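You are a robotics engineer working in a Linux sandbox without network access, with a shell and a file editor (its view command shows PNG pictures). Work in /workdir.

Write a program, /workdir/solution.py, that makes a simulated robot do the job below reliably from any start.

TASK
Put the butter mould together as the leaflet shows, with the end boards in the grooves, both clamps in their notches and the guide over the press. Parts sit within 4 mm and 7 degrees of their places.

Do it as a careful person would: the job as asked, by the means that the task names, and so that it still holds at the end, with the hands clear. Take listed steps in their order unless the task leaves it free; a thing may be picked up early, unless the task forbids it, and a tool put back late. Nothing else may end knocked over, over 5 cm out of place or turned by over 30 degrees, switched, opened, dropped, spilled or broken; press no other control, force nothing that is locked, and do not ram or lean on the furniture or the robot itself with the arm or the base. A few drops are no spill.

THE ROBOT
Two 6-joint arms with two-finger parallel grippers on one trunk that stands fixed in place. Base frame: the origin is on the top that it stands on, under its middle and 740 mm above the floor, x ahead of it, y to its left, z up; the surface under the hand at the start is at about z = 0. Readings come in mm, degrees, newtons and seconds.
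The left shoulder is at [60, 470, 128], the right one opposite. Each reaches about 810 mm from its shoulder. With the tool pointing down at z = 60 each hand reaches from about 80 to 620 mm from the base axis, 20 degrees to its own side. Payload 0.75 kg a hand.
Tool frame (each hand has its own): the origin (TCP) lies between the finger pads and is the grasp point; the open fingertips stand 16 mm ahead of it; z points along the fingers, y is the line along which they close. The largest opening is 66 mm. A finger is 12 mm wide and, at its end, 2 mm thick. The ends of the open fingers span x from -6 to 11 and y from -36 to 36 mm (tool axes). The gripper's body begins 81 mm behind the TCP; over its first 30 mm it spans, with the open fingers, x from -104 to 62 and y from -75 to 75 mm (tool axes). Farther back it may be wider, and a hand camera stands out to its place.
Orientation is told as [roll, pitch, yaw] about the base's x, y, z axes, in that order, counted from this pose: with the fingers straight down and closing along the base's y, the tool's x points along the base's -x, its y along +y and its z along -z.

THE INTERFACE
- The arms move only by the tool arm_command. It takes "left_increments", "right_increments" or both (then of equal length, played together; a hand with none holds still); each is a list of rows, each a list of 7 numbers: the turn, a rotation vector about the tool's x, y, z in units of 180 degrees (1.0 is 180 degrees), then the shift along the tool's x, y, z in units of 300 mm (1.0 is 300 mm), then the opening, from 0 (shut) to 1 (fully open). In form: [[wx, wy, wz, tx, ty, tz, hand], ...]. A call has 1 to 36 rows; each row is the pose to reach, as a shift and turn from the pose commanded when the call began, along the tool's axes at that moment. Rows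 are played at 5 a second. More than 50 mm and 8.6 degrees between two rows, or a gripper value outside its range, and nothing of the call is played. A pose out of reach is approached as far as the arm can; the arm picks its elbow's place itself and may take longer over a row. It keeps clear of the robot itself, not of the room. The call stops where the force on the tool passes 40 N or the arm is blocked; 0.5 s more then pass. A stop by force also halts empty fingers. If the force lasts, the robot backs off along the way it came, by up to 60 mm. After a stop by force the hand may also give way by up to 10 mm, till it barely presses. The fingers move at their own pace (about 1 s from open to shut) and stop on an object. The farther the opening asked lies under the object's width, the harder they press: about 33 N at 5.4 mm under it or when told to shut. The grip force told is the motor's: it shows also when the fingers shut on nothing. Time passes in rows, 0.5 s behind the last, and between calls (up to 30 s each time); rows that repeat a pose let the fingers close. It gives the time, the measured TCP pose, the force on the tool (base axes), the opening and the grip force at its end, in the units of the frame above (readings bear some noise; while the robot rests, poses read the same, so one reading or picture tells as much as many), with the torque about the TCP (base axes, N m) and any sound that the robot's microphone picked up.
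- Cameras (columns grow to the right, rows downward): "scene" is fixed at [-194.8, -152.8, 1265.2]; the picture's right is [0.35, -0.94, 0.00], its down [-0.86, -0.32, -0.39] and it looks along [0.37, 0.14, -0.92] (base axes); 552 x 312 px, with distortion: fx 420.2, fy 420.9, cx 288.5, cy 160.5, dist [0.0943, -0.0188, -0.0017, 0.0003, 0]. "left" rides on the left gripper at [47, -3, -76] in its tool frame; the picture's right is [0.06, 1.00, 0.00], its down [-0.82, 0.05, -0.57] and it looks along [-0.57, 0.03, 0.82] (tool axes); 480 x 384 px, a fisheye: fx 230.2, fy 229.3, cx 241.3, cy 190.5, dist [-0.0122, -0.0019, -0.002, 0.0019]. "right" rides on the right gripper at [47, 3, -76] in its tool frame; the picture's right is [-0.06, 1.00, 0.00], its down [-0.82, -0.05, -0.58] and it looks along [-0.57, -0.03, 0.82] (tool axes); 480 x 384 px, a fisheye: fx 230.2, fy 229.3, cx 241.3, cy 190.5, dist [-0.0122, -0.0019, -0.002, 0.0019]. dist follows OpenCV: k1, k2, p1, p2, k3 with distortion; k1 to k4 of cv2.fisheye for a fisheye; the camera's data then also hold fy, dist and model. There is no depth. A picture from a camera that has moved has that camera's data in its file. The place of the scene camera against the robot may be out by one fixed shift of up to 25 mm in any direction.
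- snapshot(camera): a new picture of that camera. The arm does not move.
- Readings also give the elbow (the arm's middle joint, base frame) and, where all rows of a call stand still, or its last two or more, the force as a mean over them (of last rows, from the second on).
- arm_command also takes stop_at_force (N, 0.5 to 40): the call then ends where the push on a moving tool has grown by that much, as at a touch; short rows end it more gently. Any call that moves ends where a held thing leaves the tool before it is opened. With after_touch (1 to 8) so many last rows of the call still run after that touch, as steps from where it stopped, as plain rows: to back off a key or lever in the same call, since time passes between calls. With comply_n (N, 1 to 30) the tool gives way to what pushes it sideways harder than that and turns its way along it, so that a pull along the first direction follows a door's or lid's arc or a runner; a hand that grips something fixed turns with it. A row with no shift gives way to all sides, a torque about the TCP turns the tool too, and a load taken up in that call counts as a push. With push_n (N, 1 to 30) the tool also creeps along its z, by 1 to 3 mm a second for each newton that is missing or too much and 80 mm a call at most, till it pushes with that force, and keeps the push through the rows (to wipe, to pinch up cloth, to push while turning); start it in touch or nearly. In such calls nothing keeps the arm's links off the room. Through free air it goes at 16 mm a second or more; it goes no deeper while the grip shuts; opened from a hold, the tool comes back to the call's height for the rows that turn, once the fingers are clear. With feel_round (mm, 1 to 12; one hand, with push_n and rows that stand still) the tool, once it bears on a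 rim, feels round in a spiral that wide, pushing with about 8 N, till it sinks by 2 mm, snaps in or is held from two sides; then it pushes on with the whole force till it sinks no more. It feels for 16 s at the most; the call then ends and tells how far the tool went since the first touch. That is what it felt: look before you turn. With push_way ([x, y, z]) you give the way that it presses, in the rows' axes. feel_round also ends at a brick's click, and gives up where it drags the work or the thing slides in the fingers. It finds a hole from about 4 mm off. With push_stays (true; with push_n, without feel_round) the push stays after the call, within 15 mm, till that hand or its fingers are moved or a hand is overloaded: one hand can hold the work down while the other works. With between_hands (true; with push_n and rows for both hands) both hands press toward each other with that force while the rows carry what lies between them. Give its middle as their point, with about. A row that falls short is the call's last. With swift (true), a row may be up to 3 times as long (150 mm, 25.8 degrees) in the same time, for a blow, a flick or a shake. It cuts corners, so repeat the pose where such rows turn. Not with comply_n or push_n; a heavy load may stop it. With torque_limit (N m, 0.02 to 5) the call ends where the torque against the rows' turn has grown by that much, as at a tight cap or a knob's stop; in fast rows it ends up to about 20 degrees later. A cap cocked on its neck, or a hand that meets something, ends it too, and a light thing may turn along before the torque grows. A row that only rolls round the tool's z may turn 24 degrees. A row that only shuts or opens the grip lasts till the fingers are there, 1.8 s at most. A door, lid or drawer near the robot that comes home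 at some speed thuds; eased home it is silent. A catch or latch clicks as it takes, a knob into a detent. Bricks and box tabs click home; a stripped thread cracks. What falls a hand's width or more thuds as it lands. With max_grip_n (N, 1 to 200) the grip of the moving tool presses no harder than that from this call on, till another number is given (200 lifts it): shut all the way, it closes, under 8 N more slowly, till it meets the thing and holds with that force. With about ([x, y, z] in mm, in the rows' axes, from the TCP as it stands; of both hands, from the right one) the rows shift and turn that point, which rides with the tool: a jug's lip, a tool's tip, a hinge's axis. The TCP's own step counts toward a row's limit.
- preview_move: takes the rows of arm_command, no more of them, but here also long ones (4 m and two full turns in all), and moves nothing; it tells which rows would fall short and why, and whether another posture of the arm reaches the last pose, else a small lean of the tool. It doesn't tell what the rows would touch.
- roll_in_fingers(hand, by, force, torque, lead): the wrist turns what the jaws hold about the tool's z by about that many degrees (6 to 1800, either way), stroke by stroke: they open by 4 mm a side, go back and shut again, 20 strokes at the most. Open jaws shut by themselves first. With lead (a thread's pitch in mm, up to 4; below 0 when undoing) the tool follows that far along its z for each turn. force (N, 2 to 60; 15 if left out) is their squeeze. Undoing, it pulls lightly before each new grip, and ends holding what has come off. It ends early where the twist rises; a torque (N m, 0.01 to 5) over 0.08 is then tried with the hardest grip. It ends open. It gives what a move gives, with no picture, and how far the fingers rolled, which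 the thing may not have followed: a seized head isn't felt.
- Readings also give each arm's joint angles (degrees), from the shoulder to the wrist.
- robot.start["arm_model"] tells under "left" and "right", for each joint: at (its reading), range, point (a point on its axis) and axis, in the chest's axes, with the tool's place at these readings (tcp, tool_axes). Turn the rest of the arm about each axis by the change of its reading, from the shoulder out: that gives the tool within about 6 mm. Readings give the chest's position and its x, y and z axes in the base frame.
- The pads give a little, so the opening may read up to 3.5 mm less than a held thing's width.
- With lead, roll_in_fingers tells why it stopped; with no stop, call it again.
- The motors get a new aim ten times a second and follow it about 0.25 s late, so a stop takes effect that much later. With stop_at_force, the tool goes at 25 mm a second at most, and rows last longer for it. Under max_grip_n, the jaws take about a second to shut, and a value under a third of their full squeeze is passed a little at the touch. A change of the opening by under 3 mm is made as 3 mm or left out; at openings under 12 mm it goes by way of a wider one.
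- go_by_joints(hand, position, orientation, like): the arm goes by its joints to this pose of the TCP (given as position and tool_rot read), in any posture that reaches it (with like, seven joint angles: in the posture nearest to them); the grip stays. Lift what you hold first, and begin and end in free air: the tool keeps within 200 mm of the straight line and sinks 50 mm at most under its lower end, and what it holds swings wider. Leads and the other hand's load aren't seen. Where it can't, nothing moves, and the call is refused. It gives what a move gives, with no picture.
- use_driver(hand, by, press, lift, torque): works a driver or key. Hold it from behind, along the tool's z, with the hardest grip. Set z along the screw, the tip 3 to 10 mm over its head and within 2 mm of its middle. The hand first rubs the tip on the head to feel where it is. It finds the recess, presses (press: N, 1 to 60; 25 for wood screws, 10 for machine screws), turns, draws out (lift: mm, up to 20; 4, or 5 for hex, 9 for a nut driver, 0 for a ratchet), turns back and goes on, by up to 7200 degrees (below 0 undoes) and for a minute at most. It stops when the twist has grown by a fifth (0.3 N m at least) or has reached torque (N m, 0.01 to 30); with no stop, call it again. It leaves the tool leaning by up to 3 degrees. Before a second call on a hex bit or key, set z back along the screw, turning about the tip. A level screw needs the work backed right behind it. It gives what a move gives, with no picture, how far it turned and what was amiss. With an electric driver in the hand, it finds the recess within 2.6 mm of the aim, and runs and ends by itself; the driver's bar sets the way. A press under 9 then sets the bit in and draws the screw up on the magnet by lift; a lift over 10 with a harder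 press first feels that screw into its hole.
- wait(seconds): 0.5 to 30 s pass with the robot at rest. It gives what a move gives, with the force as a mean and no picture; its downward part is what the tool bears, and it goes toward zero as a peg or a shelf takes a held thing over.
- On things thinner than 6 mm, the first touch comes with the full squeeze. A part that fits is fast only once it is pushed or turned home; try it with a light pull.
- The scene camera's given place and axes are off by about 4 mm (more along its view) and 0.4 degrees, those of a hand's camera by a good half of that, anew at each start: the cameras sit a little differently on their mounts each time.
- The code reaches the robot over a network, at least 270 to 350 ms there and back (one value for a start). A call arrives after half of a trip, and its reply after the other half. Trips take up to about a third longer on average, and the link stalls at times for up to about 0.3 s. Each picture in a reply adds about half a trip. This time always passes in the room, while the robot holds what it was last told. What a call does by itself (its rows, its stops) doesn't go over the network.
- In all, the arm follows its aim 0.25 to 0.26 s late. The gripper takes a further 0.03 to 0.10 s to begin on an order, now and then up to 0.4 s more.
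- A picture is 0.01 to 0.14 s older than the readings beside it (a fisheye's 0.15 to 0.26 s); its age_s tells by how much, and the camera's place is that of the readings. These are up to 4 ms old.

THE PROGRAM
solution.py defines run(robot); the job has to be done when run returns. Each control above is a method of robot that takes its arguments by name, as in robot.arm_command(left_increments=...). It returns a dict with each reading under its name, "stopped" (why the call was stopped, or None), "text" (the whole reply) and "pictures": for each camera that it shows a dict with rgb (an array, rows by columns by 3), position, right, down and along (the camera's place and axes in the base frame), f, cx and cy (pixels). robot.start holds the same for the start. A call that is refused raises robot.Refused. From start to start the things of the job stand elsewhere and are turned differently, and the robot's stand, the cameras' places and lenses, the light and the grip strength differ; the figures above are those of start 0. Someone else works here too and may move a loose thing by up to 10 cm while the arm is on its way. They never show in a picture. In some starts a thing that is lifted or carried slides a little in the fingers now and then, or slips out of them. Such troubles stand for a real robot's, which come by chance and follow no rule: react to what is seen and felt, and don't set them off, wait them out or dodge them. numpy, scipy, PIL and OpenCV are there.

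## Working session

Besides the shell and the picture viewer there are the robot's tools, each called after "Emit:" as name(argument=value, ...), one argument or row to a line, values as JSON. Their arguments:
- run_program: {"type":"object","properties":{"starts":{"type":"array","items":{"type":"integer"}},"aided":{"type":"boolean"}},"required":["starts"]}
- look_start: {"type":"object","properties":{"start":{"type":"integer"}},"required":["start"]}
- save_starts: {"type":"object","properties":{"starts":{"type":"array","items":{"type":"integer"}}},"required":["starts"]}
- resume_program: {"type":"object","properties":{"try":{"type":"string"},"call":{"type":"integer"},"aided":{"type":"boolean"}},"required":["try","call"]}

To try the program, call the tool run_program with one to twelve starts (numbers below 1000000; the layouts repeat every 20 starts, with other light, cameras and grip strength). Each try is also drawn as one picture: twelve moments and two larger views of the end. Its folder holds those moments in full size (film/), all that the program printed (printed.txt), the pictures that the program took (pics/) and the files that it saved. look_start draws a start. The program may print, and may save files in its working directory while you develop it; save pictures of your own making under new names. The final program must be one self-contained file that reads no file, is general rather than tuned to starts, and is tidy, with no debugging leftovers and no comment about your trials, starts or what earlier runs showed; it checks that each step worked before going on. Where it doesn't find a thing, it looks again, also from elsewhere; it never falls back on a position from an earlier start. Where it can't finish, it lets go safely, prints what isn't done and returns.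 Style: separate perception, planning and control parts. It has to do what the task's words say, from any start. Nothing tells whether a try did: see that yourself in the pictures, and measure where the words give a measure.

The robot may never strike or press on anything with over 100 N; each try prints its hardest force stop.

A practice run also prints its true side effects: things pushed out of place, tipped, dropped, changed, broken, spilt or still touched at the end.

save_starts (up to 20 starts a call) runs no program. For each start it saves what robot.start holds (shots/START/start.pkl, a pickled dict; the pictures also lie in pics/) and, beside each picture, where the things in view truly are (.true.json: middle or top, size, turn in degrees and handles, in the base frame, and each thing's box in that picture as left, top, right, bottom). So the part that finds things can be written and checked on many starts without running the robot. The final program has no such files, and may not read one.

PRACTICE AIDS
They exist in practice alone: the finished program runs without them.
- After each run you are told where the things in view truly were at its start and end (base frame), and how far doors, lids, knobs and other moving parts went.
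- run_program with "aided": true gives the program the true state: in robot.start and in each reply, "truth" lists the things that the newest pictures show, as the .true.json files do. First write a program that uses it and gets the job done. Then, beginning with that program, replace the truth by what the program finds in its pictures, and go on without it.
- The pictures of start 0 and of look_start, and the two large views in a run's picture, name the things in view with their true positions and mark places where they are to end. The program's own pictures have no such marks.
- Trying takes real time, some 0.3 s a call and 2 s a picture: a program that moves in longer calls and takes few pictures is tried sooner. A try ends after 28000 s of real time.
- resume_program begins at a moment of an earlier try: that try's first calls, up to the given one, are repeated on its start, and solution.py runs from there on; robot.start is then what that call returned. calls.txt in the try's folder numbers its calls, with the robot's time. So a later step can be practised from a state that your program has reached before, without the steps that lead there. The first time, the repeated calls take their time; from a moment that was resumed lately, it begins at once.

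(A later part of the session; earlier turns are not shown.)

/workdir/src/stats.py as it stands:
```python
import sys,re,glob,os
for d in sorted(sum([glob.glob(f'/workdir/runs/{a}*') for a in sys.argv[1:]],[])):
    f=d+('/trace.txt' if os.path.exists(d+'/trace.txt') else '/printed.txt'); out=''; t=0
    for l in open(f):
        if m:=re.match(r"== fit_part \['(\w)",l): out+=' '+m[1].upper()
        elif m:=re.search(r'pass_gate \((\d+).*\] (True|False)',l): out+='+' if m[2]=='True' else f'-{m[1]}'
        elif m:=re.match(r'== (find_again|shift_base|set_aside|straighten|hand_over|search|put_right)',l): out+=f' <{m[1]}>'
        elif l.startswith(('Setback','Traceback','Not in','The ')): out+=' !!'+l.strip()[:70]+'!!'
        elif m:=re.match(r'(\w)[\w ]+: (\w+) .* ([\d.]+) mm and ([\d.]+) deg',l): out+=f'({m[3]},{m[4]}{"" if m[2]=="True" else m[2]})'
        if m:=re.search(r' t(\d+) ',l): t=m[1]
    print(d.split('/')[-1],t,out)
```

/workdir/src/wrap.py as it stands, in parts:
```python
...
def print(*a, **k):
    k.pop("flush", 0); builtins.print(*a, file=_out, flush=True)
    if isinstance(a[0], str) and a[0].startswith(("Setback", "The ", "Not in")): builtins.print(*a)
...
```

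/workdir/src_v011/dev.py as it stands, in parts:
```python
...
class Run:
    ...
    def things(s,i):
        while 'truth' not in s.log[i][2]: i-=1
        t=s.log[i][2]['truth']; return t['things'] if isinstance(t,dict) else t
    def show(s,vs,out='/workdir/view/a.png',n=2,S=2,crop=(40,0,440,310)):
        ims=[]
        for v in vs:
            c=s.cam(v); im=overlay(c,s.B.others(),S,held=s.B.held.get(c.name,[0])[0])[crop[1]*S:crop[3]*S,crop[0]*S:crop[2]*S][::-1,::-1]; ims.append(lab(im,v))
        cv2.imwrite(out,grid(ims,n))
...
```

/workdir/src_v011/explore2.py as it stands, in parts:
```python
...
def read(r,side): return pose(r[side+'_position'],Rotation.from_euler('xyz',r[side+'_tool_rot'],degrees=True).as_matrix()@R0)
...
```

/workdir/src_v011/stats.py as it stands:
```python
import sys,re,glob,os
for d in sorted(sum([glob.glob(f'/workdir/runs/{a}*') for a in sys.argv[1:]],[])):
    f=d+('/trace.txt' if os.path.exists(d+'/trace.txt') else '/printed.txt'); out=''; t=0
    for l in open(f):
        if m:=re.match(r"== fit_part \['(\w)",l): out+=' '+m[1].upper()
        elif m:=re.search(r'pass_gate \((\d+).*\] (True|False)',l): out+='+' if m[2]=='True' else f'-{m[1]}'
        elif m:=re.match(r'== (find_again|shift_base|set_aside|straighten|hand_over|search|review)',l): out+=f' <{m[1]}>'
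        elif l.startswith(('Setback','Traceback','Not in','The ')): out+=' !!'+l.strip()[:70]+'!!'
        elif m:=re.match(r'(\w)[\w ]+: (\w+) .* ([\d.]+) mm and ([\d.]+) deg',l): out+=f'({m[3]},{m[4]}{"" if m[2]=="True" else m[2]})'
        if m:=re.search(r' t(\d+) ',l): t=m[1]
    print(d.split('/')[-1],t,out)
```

```bash
cd /workdir; python3 src/stats.py 012; grep -n "fit_part" runs/012_start65/trace.txt; awk '/fit_part \[.clamp/{n++} n>=1' runs/012_start65/trace.txt | awk '/fit_part \[.press/{exit} {print}' | cut -c1-250
```

```text
012_start60 667  <shift_base> S+(0.2,0.3) S+(0.6,0.3) E+(0.7,0.3)(0.9,0.7)(0.2,0.8) E+(1.4,0.2)(0.9,0.5)(0.4,0.8) C+-8+(2.1,0.2) C++(1.2,0.2) P+(0.3,0.5) G++(0.7,0.4)(0.6,0.6)(0.5,0.5)(1.4,0.4)(0.9,0.7)(0.8,0.3)(3.5,2.0)(0.9,0.7)(0.9,0.6) !!The mould is put together.!!
012_start62 743  <shift_base> S+(0.7,0.7) S+(1.0,0.4) E+(1.2,0.4)(1.2,1.4)(0.3,0.4) E+(0.1,0.6)(0.8,0.8)(0.3,0.3) C <find_again> <find_again>+-8-8+(0.5,0.8) C++(1.2,0.6) P+(2.3,1.1) G <find_again>++(1.2,0.3)(1.1,0.8)(0.6,1.3)(1.3,0.8)(1.6,1.1)(1.9,1.9)(1.8,1.3)(1.5,0.7)(1.4,0.5) !!The mould is put together.!!
012_start65 661  <shift_base> S+(0.9,0.1) S+(0.9,0.4) E+(1.7,0.7)(1.1,0.8)(0.7,1.3) E+(2.1,0.2)(1.1,0.5)(0.8,0.9) C++(0.8,0.2) C+-8+(0.4,1.0) P+(2.8,1.5) G++(0.8,0.5)(0.6,0.7)(3.4,1.1)(1.0,1.2)(2.4,1.2)(1.2,1.1)(1.4,5.7)(2.1,1.3)(1.3,0.4) !!The mould is put together.!!
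012_start66 885  <shift_base> S+(0.5,0.2) S+(0.9,0.1) E+(0.6,0.5)(1.3,0.3)(6.3,4.0)(0.8,0.8) E+(1.3,1.4)(0.9,0.6)(1.8,0.9) C+-8-8-8+(0.9,0.2) C+-8+(2.6,0.3) P+ !!Setback: the press sticks above its seat!!(1.3,1.7)(0.4,2.0)(1.0,1.6)(0.7,1.4)(2.4,3.0)(2.1,2.3) P+(2.2,0.3) G++(0.9,0.3)(0.6,1.2)(0.9,0.9)(0.6,1.8)(0.9,1.4)(2.9,3.2)(1.0,0.8)(2.7,1.0)(1.5,0.2) !!The mould is put together.!!
012_start67 681  <shift_base> S+(0.8,0.2) S+(0.7,0.2) E+(1.5,0.2)(0.8,0.3)(8.9,5.3)(0.9,1.0) E+(2.0,0.2)(1.4,0.7)(1.1,1.1) C++(1.4,0.5) C++(1.9,0.3) P+(1.3,1.0) G++(1.5,0.2)(0.8,0.7)(0.8,1.2)(1.4,1.3)(1.2,0.8)(0.7,0.9)(0.8,1.0)(1.2,0.9)(1.2,0.4) !!The mould is put together.!!
012_start68 637  <shift_base> S+(0.3,0.2) S+(0.8,0.3) E+(1.0,0.2)(1.3,0.7)(0.4,0.4) E+(0.7,0.5)(1.2,0.2)(0.3,0.6) C++(1.4,0.1) C++(1.7,0.2) P+(1.3,0.6) G++(0.4,0.5)(1.0,0.6)(0.6,0.7)(1.4,0.3)(1.1,0.7)(1.5,1.2)(0.7,0.4)(1.3,0.9)(0.6,0.6) !!The mould is put together.!!
27:== fit_part ['side']
64:== fit_part ['side']
100:== fit_part ['end']
143:== fit_part ['end']
185:== fit_part ['clamp']
228:== fit_part ['clamp']
284:== fit_part ['press']
330:== fit_part ['guide']
== fit_part ['clamp']
    #154 r n22 at[ 327.7 -322.2  103. ] miss[3.  3.6 3.4][ 1.2 -0.1  0. ] F[ 0.5 -0.5  3.1] w65.9
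  #155 v45 t354 r 0.5s d[-0.1  0.9 -0.6]   |clamp 1 <9:1.00 10:1.00> [-1.  -0.5 -0.8] 4.9/5
== take ['clamp 1']
    #156 r n4 at[ 323.  -323.3   77.4] miss[-0.8  1.3  0.9][ 0.1 -0.1 -0.1] F[0.1 0.3 3.2] w53.8
  #157 v46 t357 r 0.8s d[0.2 0.3 0.3] SIDE1  |clamp 1 <12:1.00 10:1.00> [-1.1 -0.5 -0.6] 4.8/5
    #158 r n5 at[ 324.2 -324.    50.9] miss[0.5 0.6 0.6][ 0.1 -0.2  0.1] F[0.4 0.3 3.5] w53.8
    #159 opening 0 -> 12.9 f29.8 at[ 322.9 -324.8   49.6]
    #160 r n6 at[ 322.2 -326.3   82.2] miss[-0.7 -1.5  0.6][-0.1 -0.1 -0.3] F[ 2.   0.5 -6.4] w12.9
  #161 v47 t365 r 0.2s d[ 0.   0.1 -0. ]   |clamp 1 <4:0.92 3:0.92> [-1.7  0.2 -0.8] 5.1/5 hold [-0.2 -0.  44.1] [-0.1  0.5  0.1]
    #162 r n32 at[337.1 -76.5 166.8] miss[ 0.6  0.8 -3. ][-0.6 -0.1 -0. ] F[1.6 1.  2.9] w12.9
  #163 v48 t374 r 0.9s d[-0.3 -0.1  0.2]   |base <18:0.89 16:0.89> [-1.1  0.4 -0.1] 0.3/0 |clamp 1 <5:0.88 3:0.88> [-1.1  0.2 -0.2] 0.4/1 hold [-0.1  0.  44.2] [-0.1  0.6  0.1]
    #164 r n4 at[338.3 -77.9 154.1] miss[ 2.  -0.6 -0.8][-0.4  0.1  0.3] F[0.6 0.6 4. ] w12.9
  #165 v49 t377 r 1.0s d[0.  0.1 0.2]   |base <19:0.88 16:0.88> [-1.   0.4 -0.1] 0.3/0 |clamp 1 <5:0.89 2:0.88> [-0.8  0.  -0.6] 0.9/1 hold [-0.2 -0.  44. ] [-0.1  0.4  0.1]
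    #166 r n2 at[336.6 -77.  150.7] miss[ 0.2  0.3 -1.4][-0.3  0.1 -0.2] F[ 8.3 10.9  0.8] w12.9
  #167 v50 t380 r 0.9s d[ 0.1  0.  -0.1]   |base <19:0.88 16:0.88> [-1.   0.4 -0.2] 0.4/0 |clamp 1 <4:0.87 2:0.87> [-1.4  1.  -0.4] 0.5/0 hold [-0.2  0.  44. ] [-0.   0.5  0.1]
   -- line_up (28.0,)  None off [ 0.3 -0.3 34.9] ends [ 0.3 -0.3 35.1] [ 0.3 -0.3 34.8]
    #168 r n3T at[335.7 -76.4 146.4] miss[-0.5  0.9 -0.2][0.2 0.1 0. ] F[ 8.1 10.4  1.4] w12.9
    #169 r n3T at[335.7 -77.  140.9] miss[-0.5  0.2 -1.5][ 0.1 -0.2  0. ] F[ 7.6 12.5  0.4] w12.9
    #170 r n3T at[334.9 -78.1 138.2] miss[-1.3 -0.8  1.3][0.2 0.1 0. ] F[ 0.2  1.4 -3.6] w12.9
   -- sink (23.0,)  True off [-1.2  0.9 22.5] ends [-1.2  0.9 22.4] [-1.2  0.9 22.6]
  #171 v51 t387 r 0.8s d[ 0.1 -0.   0.1]   |base <18:0.88 16:0.88> [-1.2  0.3 -0.3] 0.5/0 |clamp 1 <5:0.89 3:0.89> [-1.   0.9 -0.1] 0.5/0 hold [-0.1  0.  44.3] [-0.   0.4  0.1]
   -- pass_gate (28.0,) [0. 0.] True off [-1.3  0.9 22.2] ends [-1.3  1.  22.2] [-1.3  0.7 22.3]
    #172 r n1 at[336.1 -78.2 134.8] miss[-0.2 -1.  -0.1][-0.1  0.1 -0.1] F[-1.8 -2.9 -0.3] w12.9
  #173 v52 t390 r 0.9s d[-0.   0.  -0.1]   |base <19:0.88 17:0.88> [-1.2  0.4 -0.3] 0.6/0 |clamp 1 <5:0.89 3:0.89> [-1.1  0.7 -0.6] 0.5/1 hold [-0.1  0.1 44.3] [-0.1  0.6  0.1]
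    #174 r n1 at[336.2 -78.  132.5] miss[-0.  -0.9 -0.1][0.  0.2 0. ] F[-2.1 -2.5  0.4] w12.9
  #175 v53 t392 r 0.7s d[-0.1  0.1  0.2]   |base <15:0.87 13:0.87> [-1.3  0.4 -0.3] 0.7/0 |clamp 1 <5:0.87 2:0.87> [-1.   0.9 -0.6] 0.7/1 hold [-0.1  0.1 44.3] [-0.1  0.6  0.1]
   -- line_up (8.0,)  None off [-0.7 -0.1 16.7] ends [-0.7 -0.1 16.5] [-0.7 -0.1 16.8]
    #176 r n3T at[335.5 -76.  130.2] miss[-0.7  1.1  1.5][ 0.1 -0.2 -0. ] F[ 0.6 -0.1  2.1] w12.9
    #177 r n3T at[335.8 -76.2 126.8] miss[-0.4  0.9  0.6][ 0.1 -0.2 -0. ] F[0.7 0.4 3.5] w12.9
    #178 r n3T at[335.9 -76.2 124.4] miss[-0.2  1.   1.6][ 0.2 -0.3 -0. ] F[-0.8  0.3  2.5] w12.9
    #179 r n3T at[336.3 -76.4 121.4] miss[0.2 0.8 1. ][ 0.2 -0.3 -0.1] F[-0.4  1.   3.6] w12.9
    #180 r n3T at[336.5 -76.8 118.8] miss[0.4 0.5 1.4][ 0.2 -0.3 -0.1] F[0.  1.3 4.1] w12.9
   -- sink (3.0,)  True off [ 0.8 -0.3  2.8] ends [ 0.8 -0.2  2.4] [ 0.8 -0.4  3.1]
  #181 v54 t403 r 0.6s d[ 0.   0.  -0.3]   |base <16:0.86 13:0.86> [-1.2  0.5 -0.3] 0.8/0 |clamp 1 <1:0.80 -2:0.80 -4:0.80> [-0.4  0.1 -0.8] 0.3/1 hold [-0.   0.1 44.3] [-0.2  0.9  0.1]
   -- pass_gate (8.0,) [0. 0.] True off [ 0.7 -0.2  2.3] ends [ 0.7 -0.2  1.6] [ 0.7 -0.2  3. ]
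   -- sink (3.5,)  True off [ 0.7 -0.2  2.3] ends [ 0.7 -0.2  1.6] [ 0.7 -0.2  3. ]
   -- descend (2.5,)  True off [ 0.7 -0.2  2.3] ends [ 0.7 -0.2  1.6] [ 0.7 -0.2  3. ]
    #183 opening 24 -> 23.8 f0.1 at[336.1 -76.9 118.4]
    #184 r n7 at[335.6 -78.  165. ] miss[-0.5 -1.  -1.4][-0.1  0.   0. ] F[ 1.6  1.9 -4.1] w23.8
    #185 r n2 at[335.5 -77.6 180.2] miss[-0.1  0.4  0.2][ 0.1 -0.1 -0. ] F[ 0.9  1.7 -4.6] w65.5
  #186 v55 t411 r 1.1s d[ 0.  -0.2  0.4]   |base <17:0.82 12:0.82> [-1.2 -0.  -0.3] 0.9/0
clamp 1: True 19:0.66 13:0.66 0.8 mm and 0.2 degrees
== fit_part ['clamp']
    #187 r n13 at[ 404.8 -240.9  101.4] miss[0.6 1.4 2.9][ 0.5 -0.2 -0.1] F[-0.6  0.2  3.2] w65.5
  #188 v56 t416 r 0.2s d[ 0.5 -0.3 -0.7]   |clamp 2 <13:1.00 11:1.00> [ 0.6 -1.2 -1. ] 1.9/0
== take ['clamp 2']
    #189 r n4 at[ 405.2 -241.5   77.9] miss[0.7 0.8 1.6][ 0.4  0.  -0.1] F[0.8 0.6 4.3] w53.8
  #190 v57 t419 r 0.2s d[ 0.1  0.  -0.4]   |clamp 2 <13:1.00 11:1.00> [ 0.8 -1.2 -1.1] 1.9/0
    #191 r n4 at[ 404.2 -241.4   54.6] miss[-0.4  1.  -0.3][-0.2 -0.1  0.4] F[1.  0.1 4.2] w53.8
    #192 opening 0 -> 12.9 f30.1 at[ 404.1 -241.3   54.3]
    #193 r n6 at[ 402.9 -242.3   84.3] miss[-1.2 -1.  -2.1][-0.4  0.3  0.2] F[ 1.1  1.2 -5.5] w12.9
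  #194 v58 t427 r 0.3s d[-0.1 -0.2  0.2]   |clamp 2 <8:0.96 5:0.96> [-0.1 -0.8 -0.9] 1.9/1 hold [ 0.2  0.2 44.4] [-0.3  0.1  0.5]
    #195 r n24 at[198.   -8.7 168.1] miss[ 0.4  0.9 -1.4][-0.2 -0.5 -0.2] F[0.7 1.1 3.4] w12.9
  #196 v59 t434 r 0.8s d[-0.9  0.6  0.4]   |base <23:0.92 21:0.92> [-1.1  0.3 -0.7] 0.2/0 |clamp 2 <6:0.92 4:0.92> [-1.4  0.7 -0.7] 0.8/0 hold [ 0.1  0.1 44.2] [-0.3 -0.2  0.4]
    #197 r n4 at[199.8 -10.2 155.3] miss[ 2.2 -0.2  0.8][-0.2 -0.3 -0.2] F[ 4.3 12.5  1.2] w12.9
  #198 v60 t437 r 0.8s d[ 0.1 -0.2 -0.2]   |base <24:0.93 22:0.93> [-1.1  0.2 -0.7] 0.4/0 |clamp 2 <6:0.90 3:0.90> [-0.7  0.6 -1.2] 0.5/0 hold [ 0.2  0.1 44.3] [-0.2 -0.1  0.3]
    #199 r n2 at[197.9  -9.9 151.5] miss[ 0.2 -0.  -0.8][ 0.2 -0.1  0.2] F[ 3.4 12.3  1.3] w12.9
  #200 v61 t440 r 1.0s d[-0.2  0.  -0.3]   |base <26:0.92 24:0.92> [-1.2  0.3 -0.7] 0.6/0 |clamp 2 <6:0.91 4:0.91> [-1.1  1.2 -1.1] 0.3/1 hold [ 0.2  0.1 44.3] [-0.2 -0.2  0.3]
   -- line_up (28.0,)  None off [-0.   0.  35.3] ends [-0.  -0.1 35. ] [-0.   0.2 35.6]
    #201 r n3T at[197.9 -10.2 147.8] miss[-0.1 -0.4  0.6][ 0.3 -0.1  0.2] F[ 3.4 12.2  1.7] w12.9
    #202 r n3T at[197.5 -10.8 142.5] miss[-0.4 -1.  -1.3][0.  0.2 0.1] F[-0.8 -2.8  1.2] w12.9
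    #203 r n3T at[198.2  -9.6 138.8] miss[0.3 0.2 0.3][ 0.   0.2 -0.2] F[-0.5 -0.2  2.3] w12.9
   -- sink (23.0,)  True off [ 0.3 -0.1 22.9] ends [ 0.3  0.1 22.9] [ 0.3 -0.3 22.9]
  #204 v62 t447 r 0.7s d[0.1 0.  0.1]   |base <23:0.92 21:0.91> [-1.1  0.3 -0.6] 0.7/0 |clamp 2 <6:0.89 3:0.89> [-1.6  0.5 -1.5] 0.4/1 hold [ 0.2  0.1 44.3] [-0.2 -0.1  0.2]
   -- pass_gate (28.0,) [0. 0.] True off [ 0.6 -0.1 22.9] ends [ 0.6  0.3 22.4] [ 0.6 -0.5 23.3]
    #205 r n1 at[198.4 -10.3 132.2] miss[ 0.3 -0.5 -2.8][-0.6  0.1 -0.3] F[-2.5 -6.9 -1. ] w12.9
  #206 v63 t450 r 0.5s d[ 0.1  0.  -0.1]   |base <18:0.90 16:0.90> [-1.3  0.2 -0.6] 0.9/0 |clamp 2 <6:0.89 4:0.89> [-1.6  0.3 -1.2] 1.3/2 hold [ 0.2  0.1 44.4] [-0.2 -0.   0.2]
    #207 r n2 at[198.6  -9.4 131.2] miss[0.5 0.7 0.5][0.2 0.  0. ] F[ 3.1 13.5  0.3] w12.9
  #208 v64 t452 r 0.5s d[-0.1 -0.1 -0. ]   |base <22:0.91 19:0.91> [-1.2  0.3 -0.6] 1.1/0 |clamp 2 <7:0.91 4:0.91> [-1.6  0.4 -1.2] 0.8/1 hold [ 0.2  0.1 44.4] [-0.1 -0.   0.2]
   -- line_up (8.0,)  None off [ 0.7 -0.  14.8] ends [ 0.7 -0.  14.5] [ 0.7 -0.1 15.2]
    #209 r n3T at[198.6  -9.8 130.2] miss[0.3 0.1 3. ][ 0.4 -0.3 -0. ] F[ 1.2  4.1 -1.6] w12.9
    #210 r n3T at[198.3  -9.8 127.6] miss[0.1 0.2 1.4][ 0.4  0.  -0. ] F[0.4 1.2 2.4] w12.9
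    #211 r n3T at[199.  -10.2 125.1] miss[ 0.9 -0.2  1.5][ 0.3  0.1 -0. ] F[-0.5 -0.8  1.7] w12.9
    #212 r n3T at[198.7  -9.4 124. ] miss[0.6 0.7 2.9][ 0.5 -0.  -0.2] F[0.3 0.7 4.8] w12.9
    #213 r n3T at[198.8  -9.1 123.8] miss[0.7 1.  3.8][ 0.5 -0.1 -0.2] F[0.5 1.6 7.6] w12.9
   -- sink (3.0,)  False off [ 1.5 -0.1  7.4] ends [1.5 0.1 6.8] [ 1.5 -0.3  8. ]
  #214 v65 t462 r 0.6s d[-0.  -0.4 -0.1]   |base <12:0.88 10:0.88> [-1.2 -0.  -0.6] 1.2/0 |clamp 2 <4:0.84 2:0.85> [-1.3  0.6 -0.7] 0.6/1 hold [ 0.3  0.1 44.4] [-0.1  0.1  0.2]
   -- pass_gate (8.0,) [0. 0.] False off [ 1.2 -0.2  7.2] ends [1.2 0.1 6.4] [ 1.2 -0.5  8.1]
    #215 r n4 at[197.2 -10.7 135.9] miss[-1.6 -1.3 -1.4][-0.2  0.  -0. ] F[ 1.3  2.7 -5.6] w12.9
  #216 v66 t465 r 0.6s d[-0.   0.3  0.1]   |base <20:0.90 18:0.90> [-1.2  0.1 -0.6] 1.3/0 |clamp 2 <6:0.91 3:0.91> [-0.9  0.6 -1.4] 0.6/1 hold [ 0.3  0.  44.3] [-0.1  0.3  0.2]
    #217 r n2 at[198.8 -10.7 133.9] miss[ 0. -1.  1.][ 0.  -0.   0.1] F[ -2.3 -10.   -3.4] w12.9
  #218 v67 t468 r 0.8s d[-0.   0.2 -0.1]   |base <22:0.91 20:0.91> [-1.1  0.1 -0.6] 1.4/0 |clamp 2 <6:0.90 4:0.90> [-1.5  0.2 -1.5] 1.3/2 hold [ 0.3  0.1 44.3] [-0.1  0.2  0.2]
   -- line_up (8.0,)  None off [-0.8 -0.4 17.4] ends [-0.8 -0.6 17.3] [-0.8 -0.3 17.5]
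    #219 r n3T at[199.3  -8.9 131. ] miss[0.6 0.8 1.2][ 0.4 -0.  -0.2] F[0.4 0.9 3.2] w12.9
    #220 r n3T at[199.   -8.3 128.3] miss[0.4 1.4 1.3][ 0.4  0.2 -0.3] F[-1.1 -1.9  1.5] w12.9
    #221 r n3T at[199.1  -8.4 124.6] miss[0.5 1.3 0.3][ 0.2  0.2 -0.1] F[1.6 2.1 2.6] w12.9
    #222 r n3T at[198.4  -8.2 121.8] miss[-0.1  1.6  1.2][ 0.3  0.1 -0. ] F[0.2 2.8 4.7] w12.9
    #223 r n3T at[198.1  -7.7 120. ] miss[-0.4  2.1  2.2][ 0.5  0.1 -0. ] F[1.4 4.3 7.6] w12.9
   -- sink (3.0,)  True off [2.  1.4 3.6] ends [2.  1.5 3.2] [2.  1.4 4. ]
  #224 v68 t479 r 0.6s d[ 0.  -0.1  0. ] END2  |base <-17:0.86 -19:0.86> [-1.3 -0.1 -0.8] 1.2/1 |clamp 2 <1:0.79 0:0.78 -2:0.78> [-1.3  0.9 -1.3] 1.8/3 hold [ 0.2  0.1 44.3] [-0.1 -0.4  0.2]
   -- pass_gate (8.0,) [0. 0.] True off [1.1 1.5 3.9] ends [1.1 1.4 4.4] [1.1 1.6 3.5]
   -- sink (3.5,)  True off [1.1 1.5 3.9] ends [1.1 1.4 4.4] [1.1 1.6 3.5]
   -- descend (2.5,)  True off [1.1 1.5 3.9] ends [1.1 1.4 4.4] [1.1 1.6 3.5]
    #226 opening 24 -> 23.8 f0.0 at[198.1  -7.5 120.1]
    #227 r n7 at[198.   -7.9 167.5] miss[-0.1 -0.4 -0.6][-0.1  0.   0. ] F[ 0.1  2.  -5.2] w23.8
    #228 r n2 at[197.9  -7.9 184.3] miss[-0.1 -0.   1.8][ 0.1 -0.   0.1] F[-0.6  0.6 -4.4] w65.9
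  #229 v69 t486 r 1.0s d[-0.   0.2  0.4]   |base <24:0.89 22:0.90> [-1.2  0.1 -0.8] 1.4/0
clamp 2: True 31:0.83 26:0.84 0.4 mm and 1.0 degrees
```

```bash
cd /workdir && export OMP_NUM_THREADS=1 && cat > src/t_hist.py <<'EOF'
exec(open('src/dev.py').read())
R=Run(sys.argv[1]); key=sys.argv[2]; lo=int(sys.argv[3]); last=None
for i,(k,kw,r) in enumerate(R.log):
    if i>=lo and 'truth' in r and k=='snapshot':
        s=[(t['centre'],t['yaw'],t['tilt']) for t in R.things(i) if key in t['name']]
        if s!=last: print(i,s)
        last=s
EOF
python3 src/t_hist.py 012_start65 clamp 200; tail -62 runs/012_start65/trace.txt | grep -v "^    #" | cut -c1-200
```

```text
200 [([330.0, -83.0, 91.0], 154.0, 0), ([192.0, -16.0, 127.0], 155.0, 1)]
204 [([330.0, -83.0, 91.0], 154.0, 0), ([193.0, -15.0, 115.0], 154.0, 1)]
206 [([330.0, -83.0, 91.0], 154.0, 0), ([193.0, -16.0, 108.0], 154.0, 2)]
208 [([330.0, -83.0, 91.0], 154.0, 0), ([193.0, -15.0, 107.0], 155.0, 1)]
214 [([330.0, -82.0, 91.0], 154.0, 0), ([193.0, -15.0, 99.0], 155.0, 1)]
216 [([330.0, -82.0, 91.0], 154.0, 0), ([191.0, -16.0, 112.0], 155.0, 1)]
218 [([330.0, -82.0, 91.0], 154.0, 0), ([193.0, -16.0, 110.0], 155.0, 2)]
224 [([329.0, -82.0, 92.0], 154.0, 1), ([192.0, -14.0, 96.0], 155.0, 3)]
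229 [([330.0, -82.0, 91.0], 154.0, 0), ([193.0, -15.0, 96.0], 155.0, 5)]
255 [([330.0, -83.0, 91.0], 154.0, 0), ([193.0, -15.0, 96.0], 155.0, 5)]
257 [([330.0, -82.0, 91.0], 155.0, 0), ([193.0, -14.0, 96.0], 155.0, 5)]
261 [([330.0, -82.0, 91.0], 155.0, 0), ([192.0, -15.0, 96.0], 155.0, 5)]
268 [([330.0, -83.0, 91.0], 155.0, 0), ([192.0, -15.0, 96.0], 155.0, 6)]
== fit_part ['guide']
  #270 v83 t578 l 0.4s d[ 0.8  0.8 -0.3]   |guide <4:0.86 4:0.86> [ 0.2 -0.1 -0.8] 1.0/0
== take ['guide']
  #272 v84 t581 l 0.4s d[-0.2 -0.1 -0.2]   |guide <8:0.84 5:0.84> [ 0.1  0.1 -0.8] 0.7/0
  #280 v85 t595 l 0.4s d[-0.1 -0.   0.2]   |guide <7:0.82 5:0.83> [ 0.6  0.3 -0.1] 0.9/0 hold [ 3.7  1.2 31.7] [   1.5  -11.  -165.5]
  #282 v86 t601 l 2.3s d[-0.9 -0.  -0.3] SIDE2 PRESS  |base <None> [-1.1 -0.3  0.4] 1.6/0 |guide <0:0.76 -2:0.76 -4:0.76> [-0.2  0.1 -0.2] 1.9/1 hold [ 3.8  1.2 31.6] [   1.5  -11.1 -165.6]
  #284 v87 t606 l 2.8s d[0.4 0.  0.2] SIDE2 PRESS  |base <-10:0.77 -25:0.80 -26:0.79> [-1.1 -0.4  0.4] 1.6/0 |guide <2:0.79 2:0.81> [-0.3  0.1 -0.4] 1.3/1 hold [ 3.8  1.2 31.7] [   1.4  -11.3 -165.6]
  #287 v88 t612 l 2.3s d[ 0.  -0.   0.1] SIDE2 PRESS  |base <None> [-0.9 -0.4  0.4] 1.6/0 |guide <4:0.79 3:0.81> [ 0.2 -0.2 -0.2] 1.0/1 hold [ 3.8  1.1 31.7] [   1.1  -11.6 -165.6]
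   -- line_up (35.0,)  None off [-0.2 -0.3 39.4] ends [-0.2 -0.3 38.8] [-0.2 -0.3 40.1]
   -- sink (30.0,)  True off [ 0.8  0.8 28.6] ends [ 0.8  0.9 28.7] [ 0.8  0.6 28.6]
  #291 v89 t621 l 1.0s d[ 0.2 -0.1  0.1] PRESS  |base <4:0.82 1:0.82> [-0.8 -0.3  0.4] 1.6/0 |guide <5:0.81 3:0.81> [-0.2  0.   0. ] 1.3/1 hold [ 3.9  1.1 31.7] [   1.   -11.9 -165.6]
   -- pass_gate (35.0,) [0. 0.] True off [ 1.   0.7 28.7] ends [ 1.   0.8 28.3] [ 1.   0.6 29. ]
  #293 v90 t624 l 1.4s d[ 0.2 -0.1 -0.1] SIDE2 PRESS  |base <-0:0.77 -3:0.77 -6:0.77> [-0.7 -0.2  0.4] 1.6/0 |guide <5:0.81 3:0.81> [ 0.9 -0.2  0.2] 1.5/2 hold [ 3.9  1.1 31.7] [   1.   -12.  -165.6]
  #295 v91 t627 l 1.6s d[-0.1  0.3 -0.1] SIDE2 PRESS  |base <3:0.79 1:0.79 -2:0.79> [-0.7 -0.4  0.4] 1.6/0 |guide <6:0.82 4:0.82> [ 0.6  0.  -0.1] 1.8/2 hold [ 3.9  1.1 31.6] [   0.9  -12.  -165.6]
   -- line_up (12.0,)  None off [ 0.2  0.8 19.5] ends [ 0.2  0.7 19.7] [ 0.2  0.8 19.3]
   -- sink (7.0,)  True off [ 0.  -0.3  7.7] ends [ 0.  -0.6  7.9] [ 0.  -0.   7.4]
  #301 v92 t638 l 0.9s d[-0.1 -0.1  0.2]   |base <4:0.81 0:0.80> [-0.8 -0.2  0.5] 1.6/0 |guide <1:0.78 -2:0.78 -5:0.77> [ 0.2  0.  -0.7] 1.9/2 hold [ 3.8  1.1 31.7] [   1.   -11.9 -165.6]
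   -- pass_gate (12.0,) [0. 0.] True off [-0.2 -0.5  7.7] ends [-0.2 -0.9  8.2] [-0.3 -0.1  7.3]
   -- sink (3.5,)  True off [-0.2 -0.5  3.2] ends [-0.2 -0.5  3.1] [-0.2 -0.5  3.3]
   -- descend (2.5,)  True off [-0.2 -0.5  3.2] ends [-0.2 -0.5  3.1] [-0.2 -0.5  3.3]
  #307 v93 t648 l 0.9s d[0.2 0.6 0.4]   |base <None> [-0.7  0.1  0. ] 1.1/0
guide: True 18:0.89 15:0.90 0.8 mm and 0.5 degrees
  #310 v94 t661 r 1.5s d[-0.1  0.1 -0.4]   |base <-0:0.88 -0:0.88> [-1.4 -0.1 -0.1] 1.0/0
side 1: True 30:0.86 23:0.80 10:0.48 24:0.83 -24:0.09 0.6 mm and 0.7 degrees
side 2: True 30:0.74 27:0.87 17:0.42 26:0.88 -17:0.37 3.4 mm and 1.1 degrees
end 1: True 30:0.82 27:0.98 1.0 mm and 1.2 degrees
end 2: True 30:0.94 25:0.96 2.4 mm and 1.2 degrees
clamp 1: True 30:0.89 25:0.87 1.2 mm and 1.1 degrees
clamp 2: True 30:0.90 16:0.92 1.4 mm and 5.7 degrees
press: True 30:0.71 25:0.73 2.1 mm and 1.3 degrees
guide: True 30:0.95 25:0.95 1.3 mm and 0.4 degrees
The mould is put together.
```

```bash
cd /workdir && export OMP_NUM_THREADS=1 && cat > /tmp/a.py <<'EOF'
exec(open('src/dev.py').read())
R=Run('012_start65'); R.show([67,68,69,94],crop=(40,0,440,330))
EOF
python3 /tmp/a.py
```

```text
(no output)
```

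View /workdir/view/a.png

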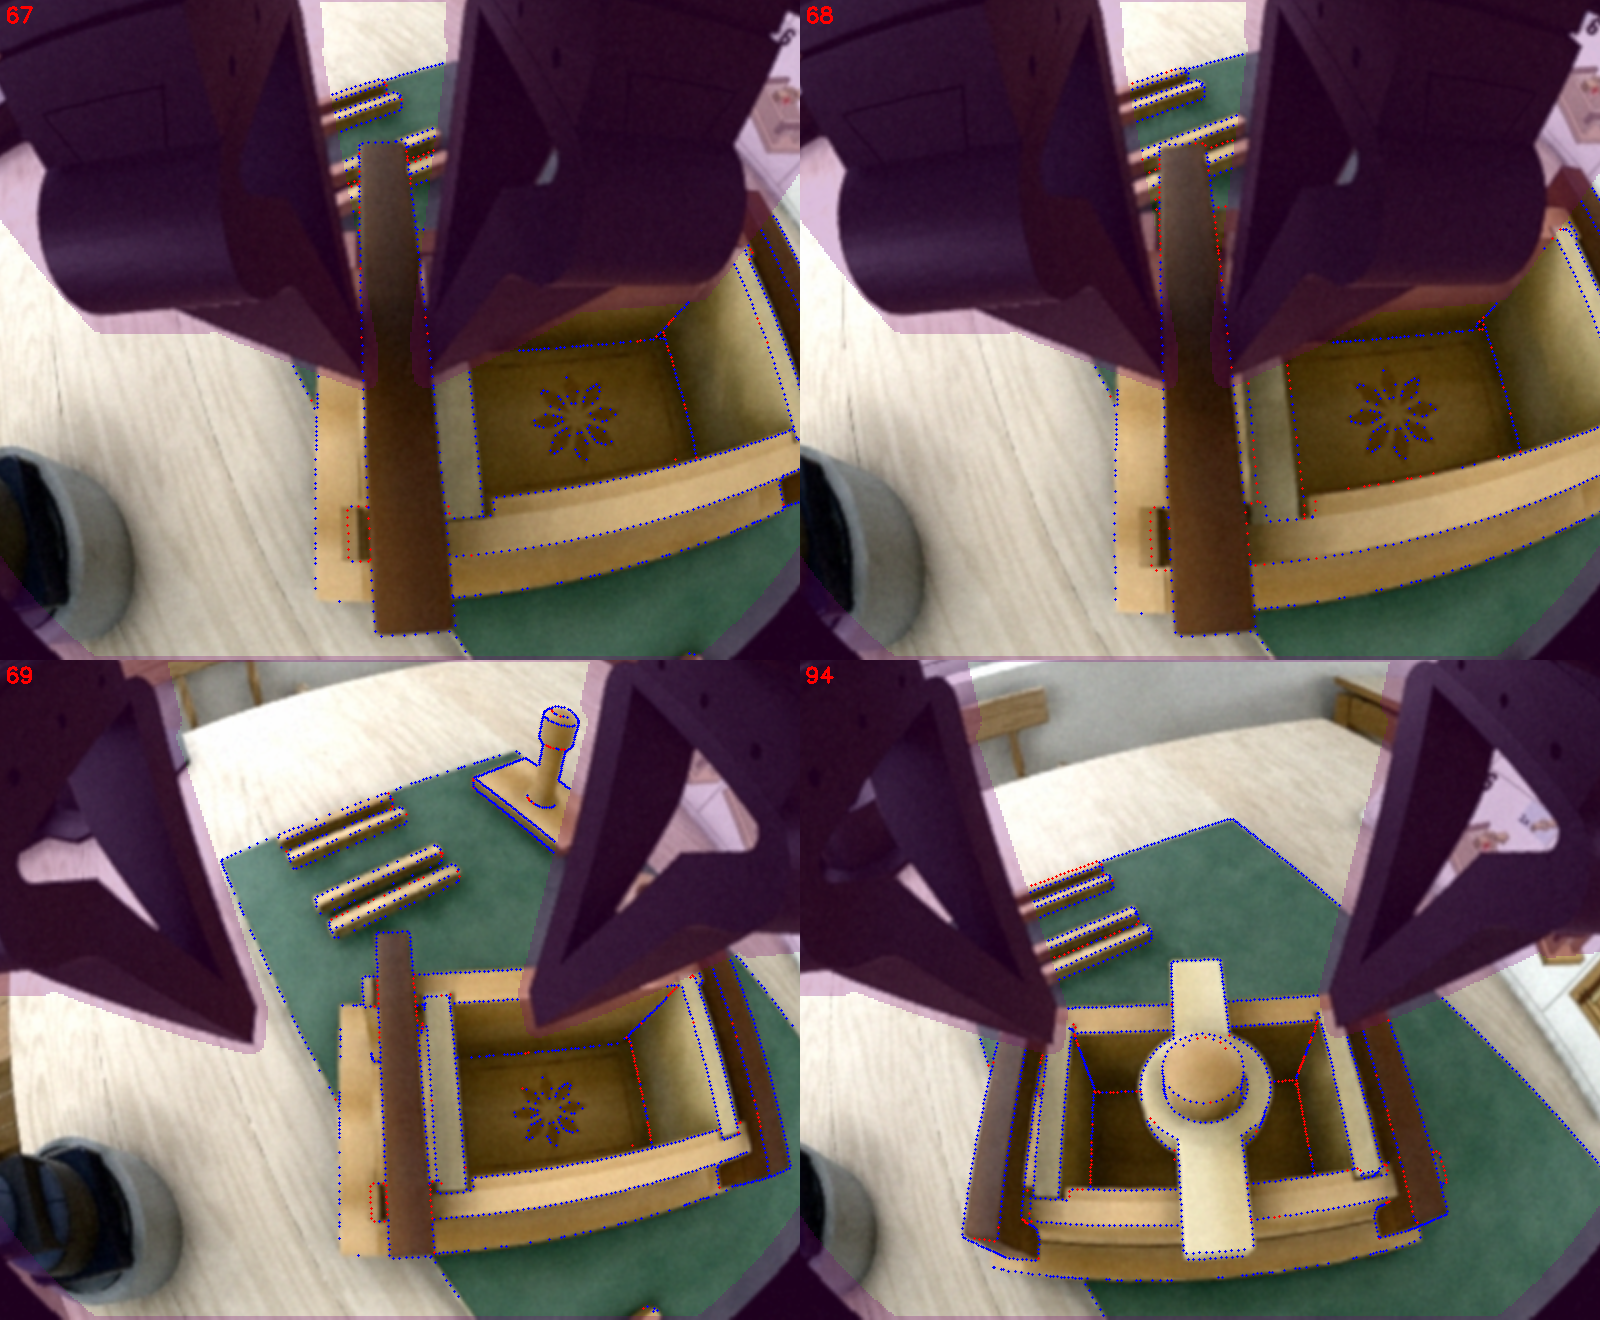

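```bash
cd /workdir && awk '/fit_part \[.press/{n++} n==1' runs/012_start66/trace.txt | cut -c1-230 | sed -n 8,52p; python3 src/t_hist.py 012_start66 press 280 | head -20;  grep -B3 -A1 "sink (3.0,)  False" runs/012_start6[026]/trace.txt | cut -c22-170 | grep -v "^--"| grep "sink\|T at"
```

```text
    #292 l n6 at[319.9 323.8  92.2] miss[-0.2 -0.2 -0.2][ 0.1 -0.1  0. ] F[ 1.4 -1.   2.9] w66.0
    #293 opening 0 -> 26.8 f33.1 at[320.2 324.1  91.8]
    #294 l n6 at[319.1 325.6 123.9] miss[-1.1  1.5  0.1][ 0.1 -0.3  0.2] F[ 1.4 -1.  -6.4] w26.8
  #295 v85 t637 l 0.3s d[-0.  -0.1  0.5]   |press <3:0.82 2:0.82> [ 0.1 -0.   1.4] 0.3/0 hold [-1.2 -0.1 90.9] [-0.2 -6.1 -0.1]
    #297 l n38 at[252.2 -12.9 211.8] miss[-0.7 -2.6 -4.9][ 1.1  0.  -0.3] F[  7.5 -18.4   5.9] w26.8
  #298 v86 t648 l 2.2s d[-0.2 -1.1  0.3]   |base <2:0.89 0:0.89> [-0.7  0.1 -0.2] 1.4/0 |press <3:0.80 0:0.79 -2:0.79> [-0.7 -1.1  1.2] 2.1/2 hold [-1.2 -0.1 90.9] [-0.1 -6.  -0.1]
    #299 l n3 at[254.2  -9.6 200.2] miss[ 1.2  0.7 -1.5][ 0.  -0.2 -0.2] F[  7.8 -17.2   4.2] w26.8
  #300 v87 t652 l 1.0s d[ 0.1 -0.1  0.1]   |base <None> [-0.5 -0.  -0.1] 1.4/0 |press <3:0.79 1:0.80> [-0.1 -0.7  1.5] 1.3/1 hold [-1.3 -0.1 90.9] [-0.1 -6.1 -0.1]
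    #301 l n1 at[254.   -9.7 199. ] miss[0.7 0.6 0.1][-0.2 -0.2  0.2] F[  8.1 -17.    4.2] w26.8
    #302 l n1 at[253.6  -9.5 198.2] miss[0.4 0.8 0.8][0.1 0.1 0.2] F[-6.4 13.8 -6.3] w26.8
    #303 l n1 at[254.1 -10.4 197.8] miss[ 0.9 -0.1  1. ][-0.1  0.  -0.1] F[ 1.7 -2.6  2.8] w26.8
  #304 v88 t658 l 0.6s d[-0.1 -0.1  0.1]   |base <None> [-0.5  0.  -0.1] 1.4/0 |press <3:0.78 2:0.80> [-0.5 -0.6  0.9] 1.4/1 hold [-1.3 -0.1 90.9] [-0.1 -6.  -0.1]
   -- line_up (65.0,)  None off [ 0.7  0.6 72.1] ends [ 0.7  0.7 71.9] [ 0.7  0.5 72.2]
    #305 l n3T at[251.9 -10.7 188.5] miss[-1.1 -0.6 -5.3][ 0.3  0.2 -0.1] F[ 4.7 -8.4  3.2] w26.8
    #306 l n3T at[252.3 -10.  186.2] miss[-0.5  0.   1.7][-0.   0.1  0.2] F[  7.2 -16.7   3.6] w26.8
   -- sink (60.0,)  True off [-0.1 -0.6 60.4] ends [-0.1 -0.8 60.4] [-0.1 -0.5 60.4]
  #307 v89 t663 l 0.6s d[ 0.  -0.1 -0. ]   |base <None> [-0.6 -0.1 -0.1] 1.4/0 |press <-2:0.72 -3:0.75 -6:0.75> [-0.  -1.1  1.4] 1.2/1 hold [-1.  -0.1 90.7] [-0.3 -5.8 -0.1]
   -- pass_gate (65.0,) [0. 0.] True off [ 0.  -0.2 60.5] ends [ 0.  -0.5 60.3] [ 0.   0.  60.8]
    #308 l n4 at[252.7 -10.2 178.4] miss[0.2 0.1 6.2][-0.3 -0.2  0. ] F[  5.1 -11.    2.6] w26.8
   -- descend (2.5,)  False off [ 0.5  0.2 52.8] ends [ 0.5  0.3 52.4] [ 0.5  0.2 53.1]
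Setback: the press sticks above its seat
    #309 opening 0 -> 26.8 f33.3 at[252.6 -10.1 178.4]
== put_down []
    #310 l n23 at[407.   63.5 142.5] miss[ 1.7  1.6 -1.2][-0.2  0.2  0.4] F[ 11.6 -13.6   1.1] w26.8
  #311 v90 t675 l 0.5s d[ 0.2  1.1 -0.5]   |press <6:0.85 4:0.84> [ 0.6 -0.5  1. ] 0.6/1 hold [-1.2 -0.1 91. ] [-0.1 -6.1 -0.1]
    #312 l n6 at[403.4  60.  123.6] miss[-1.8 -2.1  3.6][-0.3  0.1  0. ] F[ 9.3 -9.   1.6] w26.8
  #313 v91 t678 l 0.4s d[-0.   0.2  0.2]   |press <6:0.86 4:0.86> [0.  0.  0.7] 0.2/1 hold [-1.4 -0.1 91.1] [-0.1 -6.2 -0.1]
    #314 l n4 at[404.9  63.  110.1] miss[-0.2  0.8  1. ][-0.2 -0.2 -0.4] F[ 8.7 -9.8  0.7] w26.8
    #315 l n6T at[406.2  62.8 102.8] miss[1.1 0.6 3.7][-0.5 -0.5  0.5] F[-1.2  1.4  9. ] w26.8
    #317 opening 43 -> 42.8 f0.1 at[406.4  62.9 102.8]
    #318 l n7 at[406.   63.  146.8] miss[-0.4  0.1 -4. ][ 0.3  0.3 -0.1] F[ 1.7 -1.  -4.4] w42.8
  #319 v92 t690 l 0.3s d[-0.   0.3  0.2]   |press <15:0.94 12:0.94> [-0.1 -0.1 -0.1] 0.5/0
    #320 l n21 at[316.7 451.1 240.4] miss[-3.3  1.1  2.4][-0.8 -1.   0.3] F[ 5.3 -0.6  1.7] w65.8
    #322 r n20 at[244.4 -23.8 196.4] miss[-2.7  0.7 -7.1][-1.  -0.3  0.2] F[-4.2 -9.5 -3. ] w66.0
  #323 v93 t703 r 0.8s d[ 0.2  0.3 -0.2]   |base <12:0.89 12:0.89> [-1.1  0.2 -0.5] 1.2/0
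side 1: True 33:0.90 27:0.90 -8:0.34 26:0.88 -23:0.19 1.3 mm and 1.7 degrees
side 2: True 33:0.91 27:0.91 11:0.43 27:0.90 -2:0.47 0.4 mm and 2.0 degrees
end 1: True 33:1.00 31:1.00 1.0 mm and 1.6 degrees
end 2: True 33:0.89 29:0.91 0.7 mm and 1.4 degrees
clamp 1: True 33:0.74 21:0.64 2.4 mm and 3.0 degrees
clamp 2: True 33:0.90 26:0.91 2.1 mm and 2.3 degrees
281 [([330.0, 328.0, 50.0], 19.0, 0), ([406.0, -62.0, 25.0], -140.0, 0)]
295 [([329.0, 330.0, 82.0], 19.0, 0), ([406.0, -62.0, 25.0], -140.0, 0)]
298 [([261.0, -9.0, 170.0], -76.0, 2), ([406.0, -62.0, 25.0], -140.0, 0)]
300 [([263.0, -6.0, 158.0], -76.0, 1), ([406.0, -62.0, 25.0], -140.0, 0)]
304 [([263.0, -7.0, 156.0], -76.0, 1), ([406.0, -62.0, 25.0], -140.0, 0)]
307 [([261.0, -6.0, 144.0], -75.0, 1), ([406.0, -62.0, 25.0], -140.0, 0)]
311 [([416.0, 68.0, 100.0], -60.0, 1), ([406.0, -62.0, 25.0], -140.0, 0)]
313 [([413.0, 63.0, 82.0], -60.0, 1), ([406.0, -62.0, 25.0], -140.0, 0)]
319 [([416.0, 66.0, 61.0], -59.0, 0), ([406.0, -62.0, 25.0], -140.0, 0)]
333 [([414.0, 67.0, 88.0], -60.0, 1), ([406.0, -62.0, 25.0], -140.0, 0)]
335 [([260.0, -9.0, 176.0], -75.0, 1), ([406.0, -62.0, 25.0], -140.0, 0)]
337 [([263.0, -6.0, 160.0], -75.0, 1), ([406.0, -62.0, 25.0], -140.0, 0)]
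339 [([261.0, -7.0, 160.0], -75.0, 1), ([406.0, -62.0, 25.0], -140.0, 0)]
342 [([262.0, -5.0, 155.0], -75.0, 1), ([406.0, -62.0, 25.0], -140.0, 0)]
352 [([261.0, -7.0, 143.0], -75.0, 1), ([406.0, -62.0, 25.0], -140.0, 0)]
354 [([261.0, -7.0, 130.0], -75.0, 1), ([406.0, -62.0, 25.0], -140.0, 0)]
356 [([260.0, -6.0, 117.0], -75.0, 2), ([406.0, -62.0, 25.0], -140.0, 0)]
358 [([260.0, -6.0, 104.0], -75.0, 2), ([406.0, -62.0, 25.0], -140.0, 0)]
360 [([260.0, -5.0, 91.0], -75.0, 1), ([406.0, -62.0, 25.0], -140.0, 0)]
366 [([260.0, -5.0, 85.0], -75.0, 0), ([406.0, -62.0, 25.0], -140.0, 0)]
e.txt-    #175 r n3T at[172.7   0.3 122.3] miss[ 0.7  0.9 -0.2][ 0.1  0.  -0. ] F[0.1 3.7 5.9] w13.0
e.txt-    #176 r n3T at[172.6   0.2 119.8] miss[0.6 0.8 1.5][ 0.2  0.  -0. ] F[0.9 4.6 9.1] w13.0
e.txt-    #177 r n3T at[172.7   0.5 119.2] miss[0.7 1.2 3.5][ 0.3 -0.1 -0. ] F[-0.3  3.3  9.8] w13.0
e.txt:   -- sink (3.0,)  False off [-1.4  0.7  4.3] ends [-1.4  0.8  4.7] [-1.4  0.7  4. ]
e.txt-    #184 r n4T at[166.9 -43.  128.8] miss[0.1 1.2 5.9][ 1.  -0.1 -0.1] F[-0.2  1.5  2.7] w12.9
e.txt-    #185 r n5T at[164.7 -41.6 128.1] miss[-2.1  2.7  7.3][ 1.  -0.1  0.1] F[-1.7 -5.  15.8] w12.9
e.txt-    #186 r n5T at[164.8 -41.3 128.1] miss[-1.9  3.   8. ][ 1.  -0.   0.1] F[-2.9 -4.2 15.7] w12.9
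e.txt:   -- sink (3.0,)  False off [ 4.3 -0.5  6. ] ends [ 4.3 -0.6  5. ] [ 4.3 -0.4  6.9]
e.txt-    #194 r n3T at[168.4 -44.3 129.1] miss[0.7 0.4 1. ][0.2 0.3 0. ] F[-0.9 -1.4  4.8] w12.9
e.txt-    #195 r n3T at[166.2 -43.  128. ] miss[-1.4  1.8  2.9][0.4 0.3 0.1] F[ 0.5  3.8 11. ] w12.9
e.txt-    #196 r n3T at[165.9 -42.7 127.9] miss[-1.7  2.   3.9][0.5 0.3 0.1] F[ 0.   1.7 11.7] w12.9
e.txt:   -- sink (3.0,)  False off [3.1 0.4 5.9] ends [3.1 0.3 5.3] [3.1 0.5 6.6]
e.txt-    #194 r n3T at[270.4 -84.4 123.6] miss[0.6 0.9 1.7][ 0.4 -0.2 -0. ] F[0.3 0.7 3. ] w12.8
e.txt-    #195 r n3T at[270.4 -84.2 122.7] miss[0.5 1.1 3.1][ 0.4 -0.2  0.2] F[-4.4 -6.6  2.4] w12.8
e.txt-    #196 r n3T at[271.2 -84.2 122.5] miss[1.3 1.1 3.8][ 0.5 -0.2  0.1] F[0.9 2.2 7.3] w12.8
e.txt:   -- sink (3.0,)  False off [1.8 1.1 6.8] ends [1.8 1.  6.4] [1.8 1.2 7.1]
e.txt-    #205 r n3T at[270.7 -84.  122.6] miss[0.8 1.1 1.3][ 0.1 -0.3  0.1] F[1.2 3.1 6.4] w12.8
e.txt-    #206 r n3T at[271.4 -84.  121.9] miss[1.4 1.  3.3][ 0.2 -0.4  0.1] F[0.8 3.7 9.5] w12.8
e.txt-    #207 r n3T at[271.3 -84.  121.8] miss[1.4 1.  3.9][ 0.2 -0.4  0.2] F[0.4 0.2 8. ] w12.8
e.txt:   -- sink (3.0,)  False off [2.  0.8 5.9] ends [2.  0.6 5.4] [2.  1.  6.4]
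e.txt-    #214 r n3T at[271.  -82.6 125.5] miss[1.1 1.3 1.3][ 0.1 -0.2  0.1] F[0.5 1.1 3. ] w12.8
e.txt-    #215 r n3T at[270.8 -82.6 123.2] miss[0.8 1.3 1.7][ 0.1 -0.1  0.2] F[2.  2.5 7. ] w12.8
e.txt-    #216 r n3T at[271.4 -82.3 122.8] miss[1.5 1.6 3.6][ 0.5 -0.3  0.1] F[ 3.4  3.8 10.9] w12.8
e.txt:   -- sink (3.0,)  False off [2.2 1.6 7.4] ends [2.2 1.5 7. ] [2.2 1.6 7.9]
```

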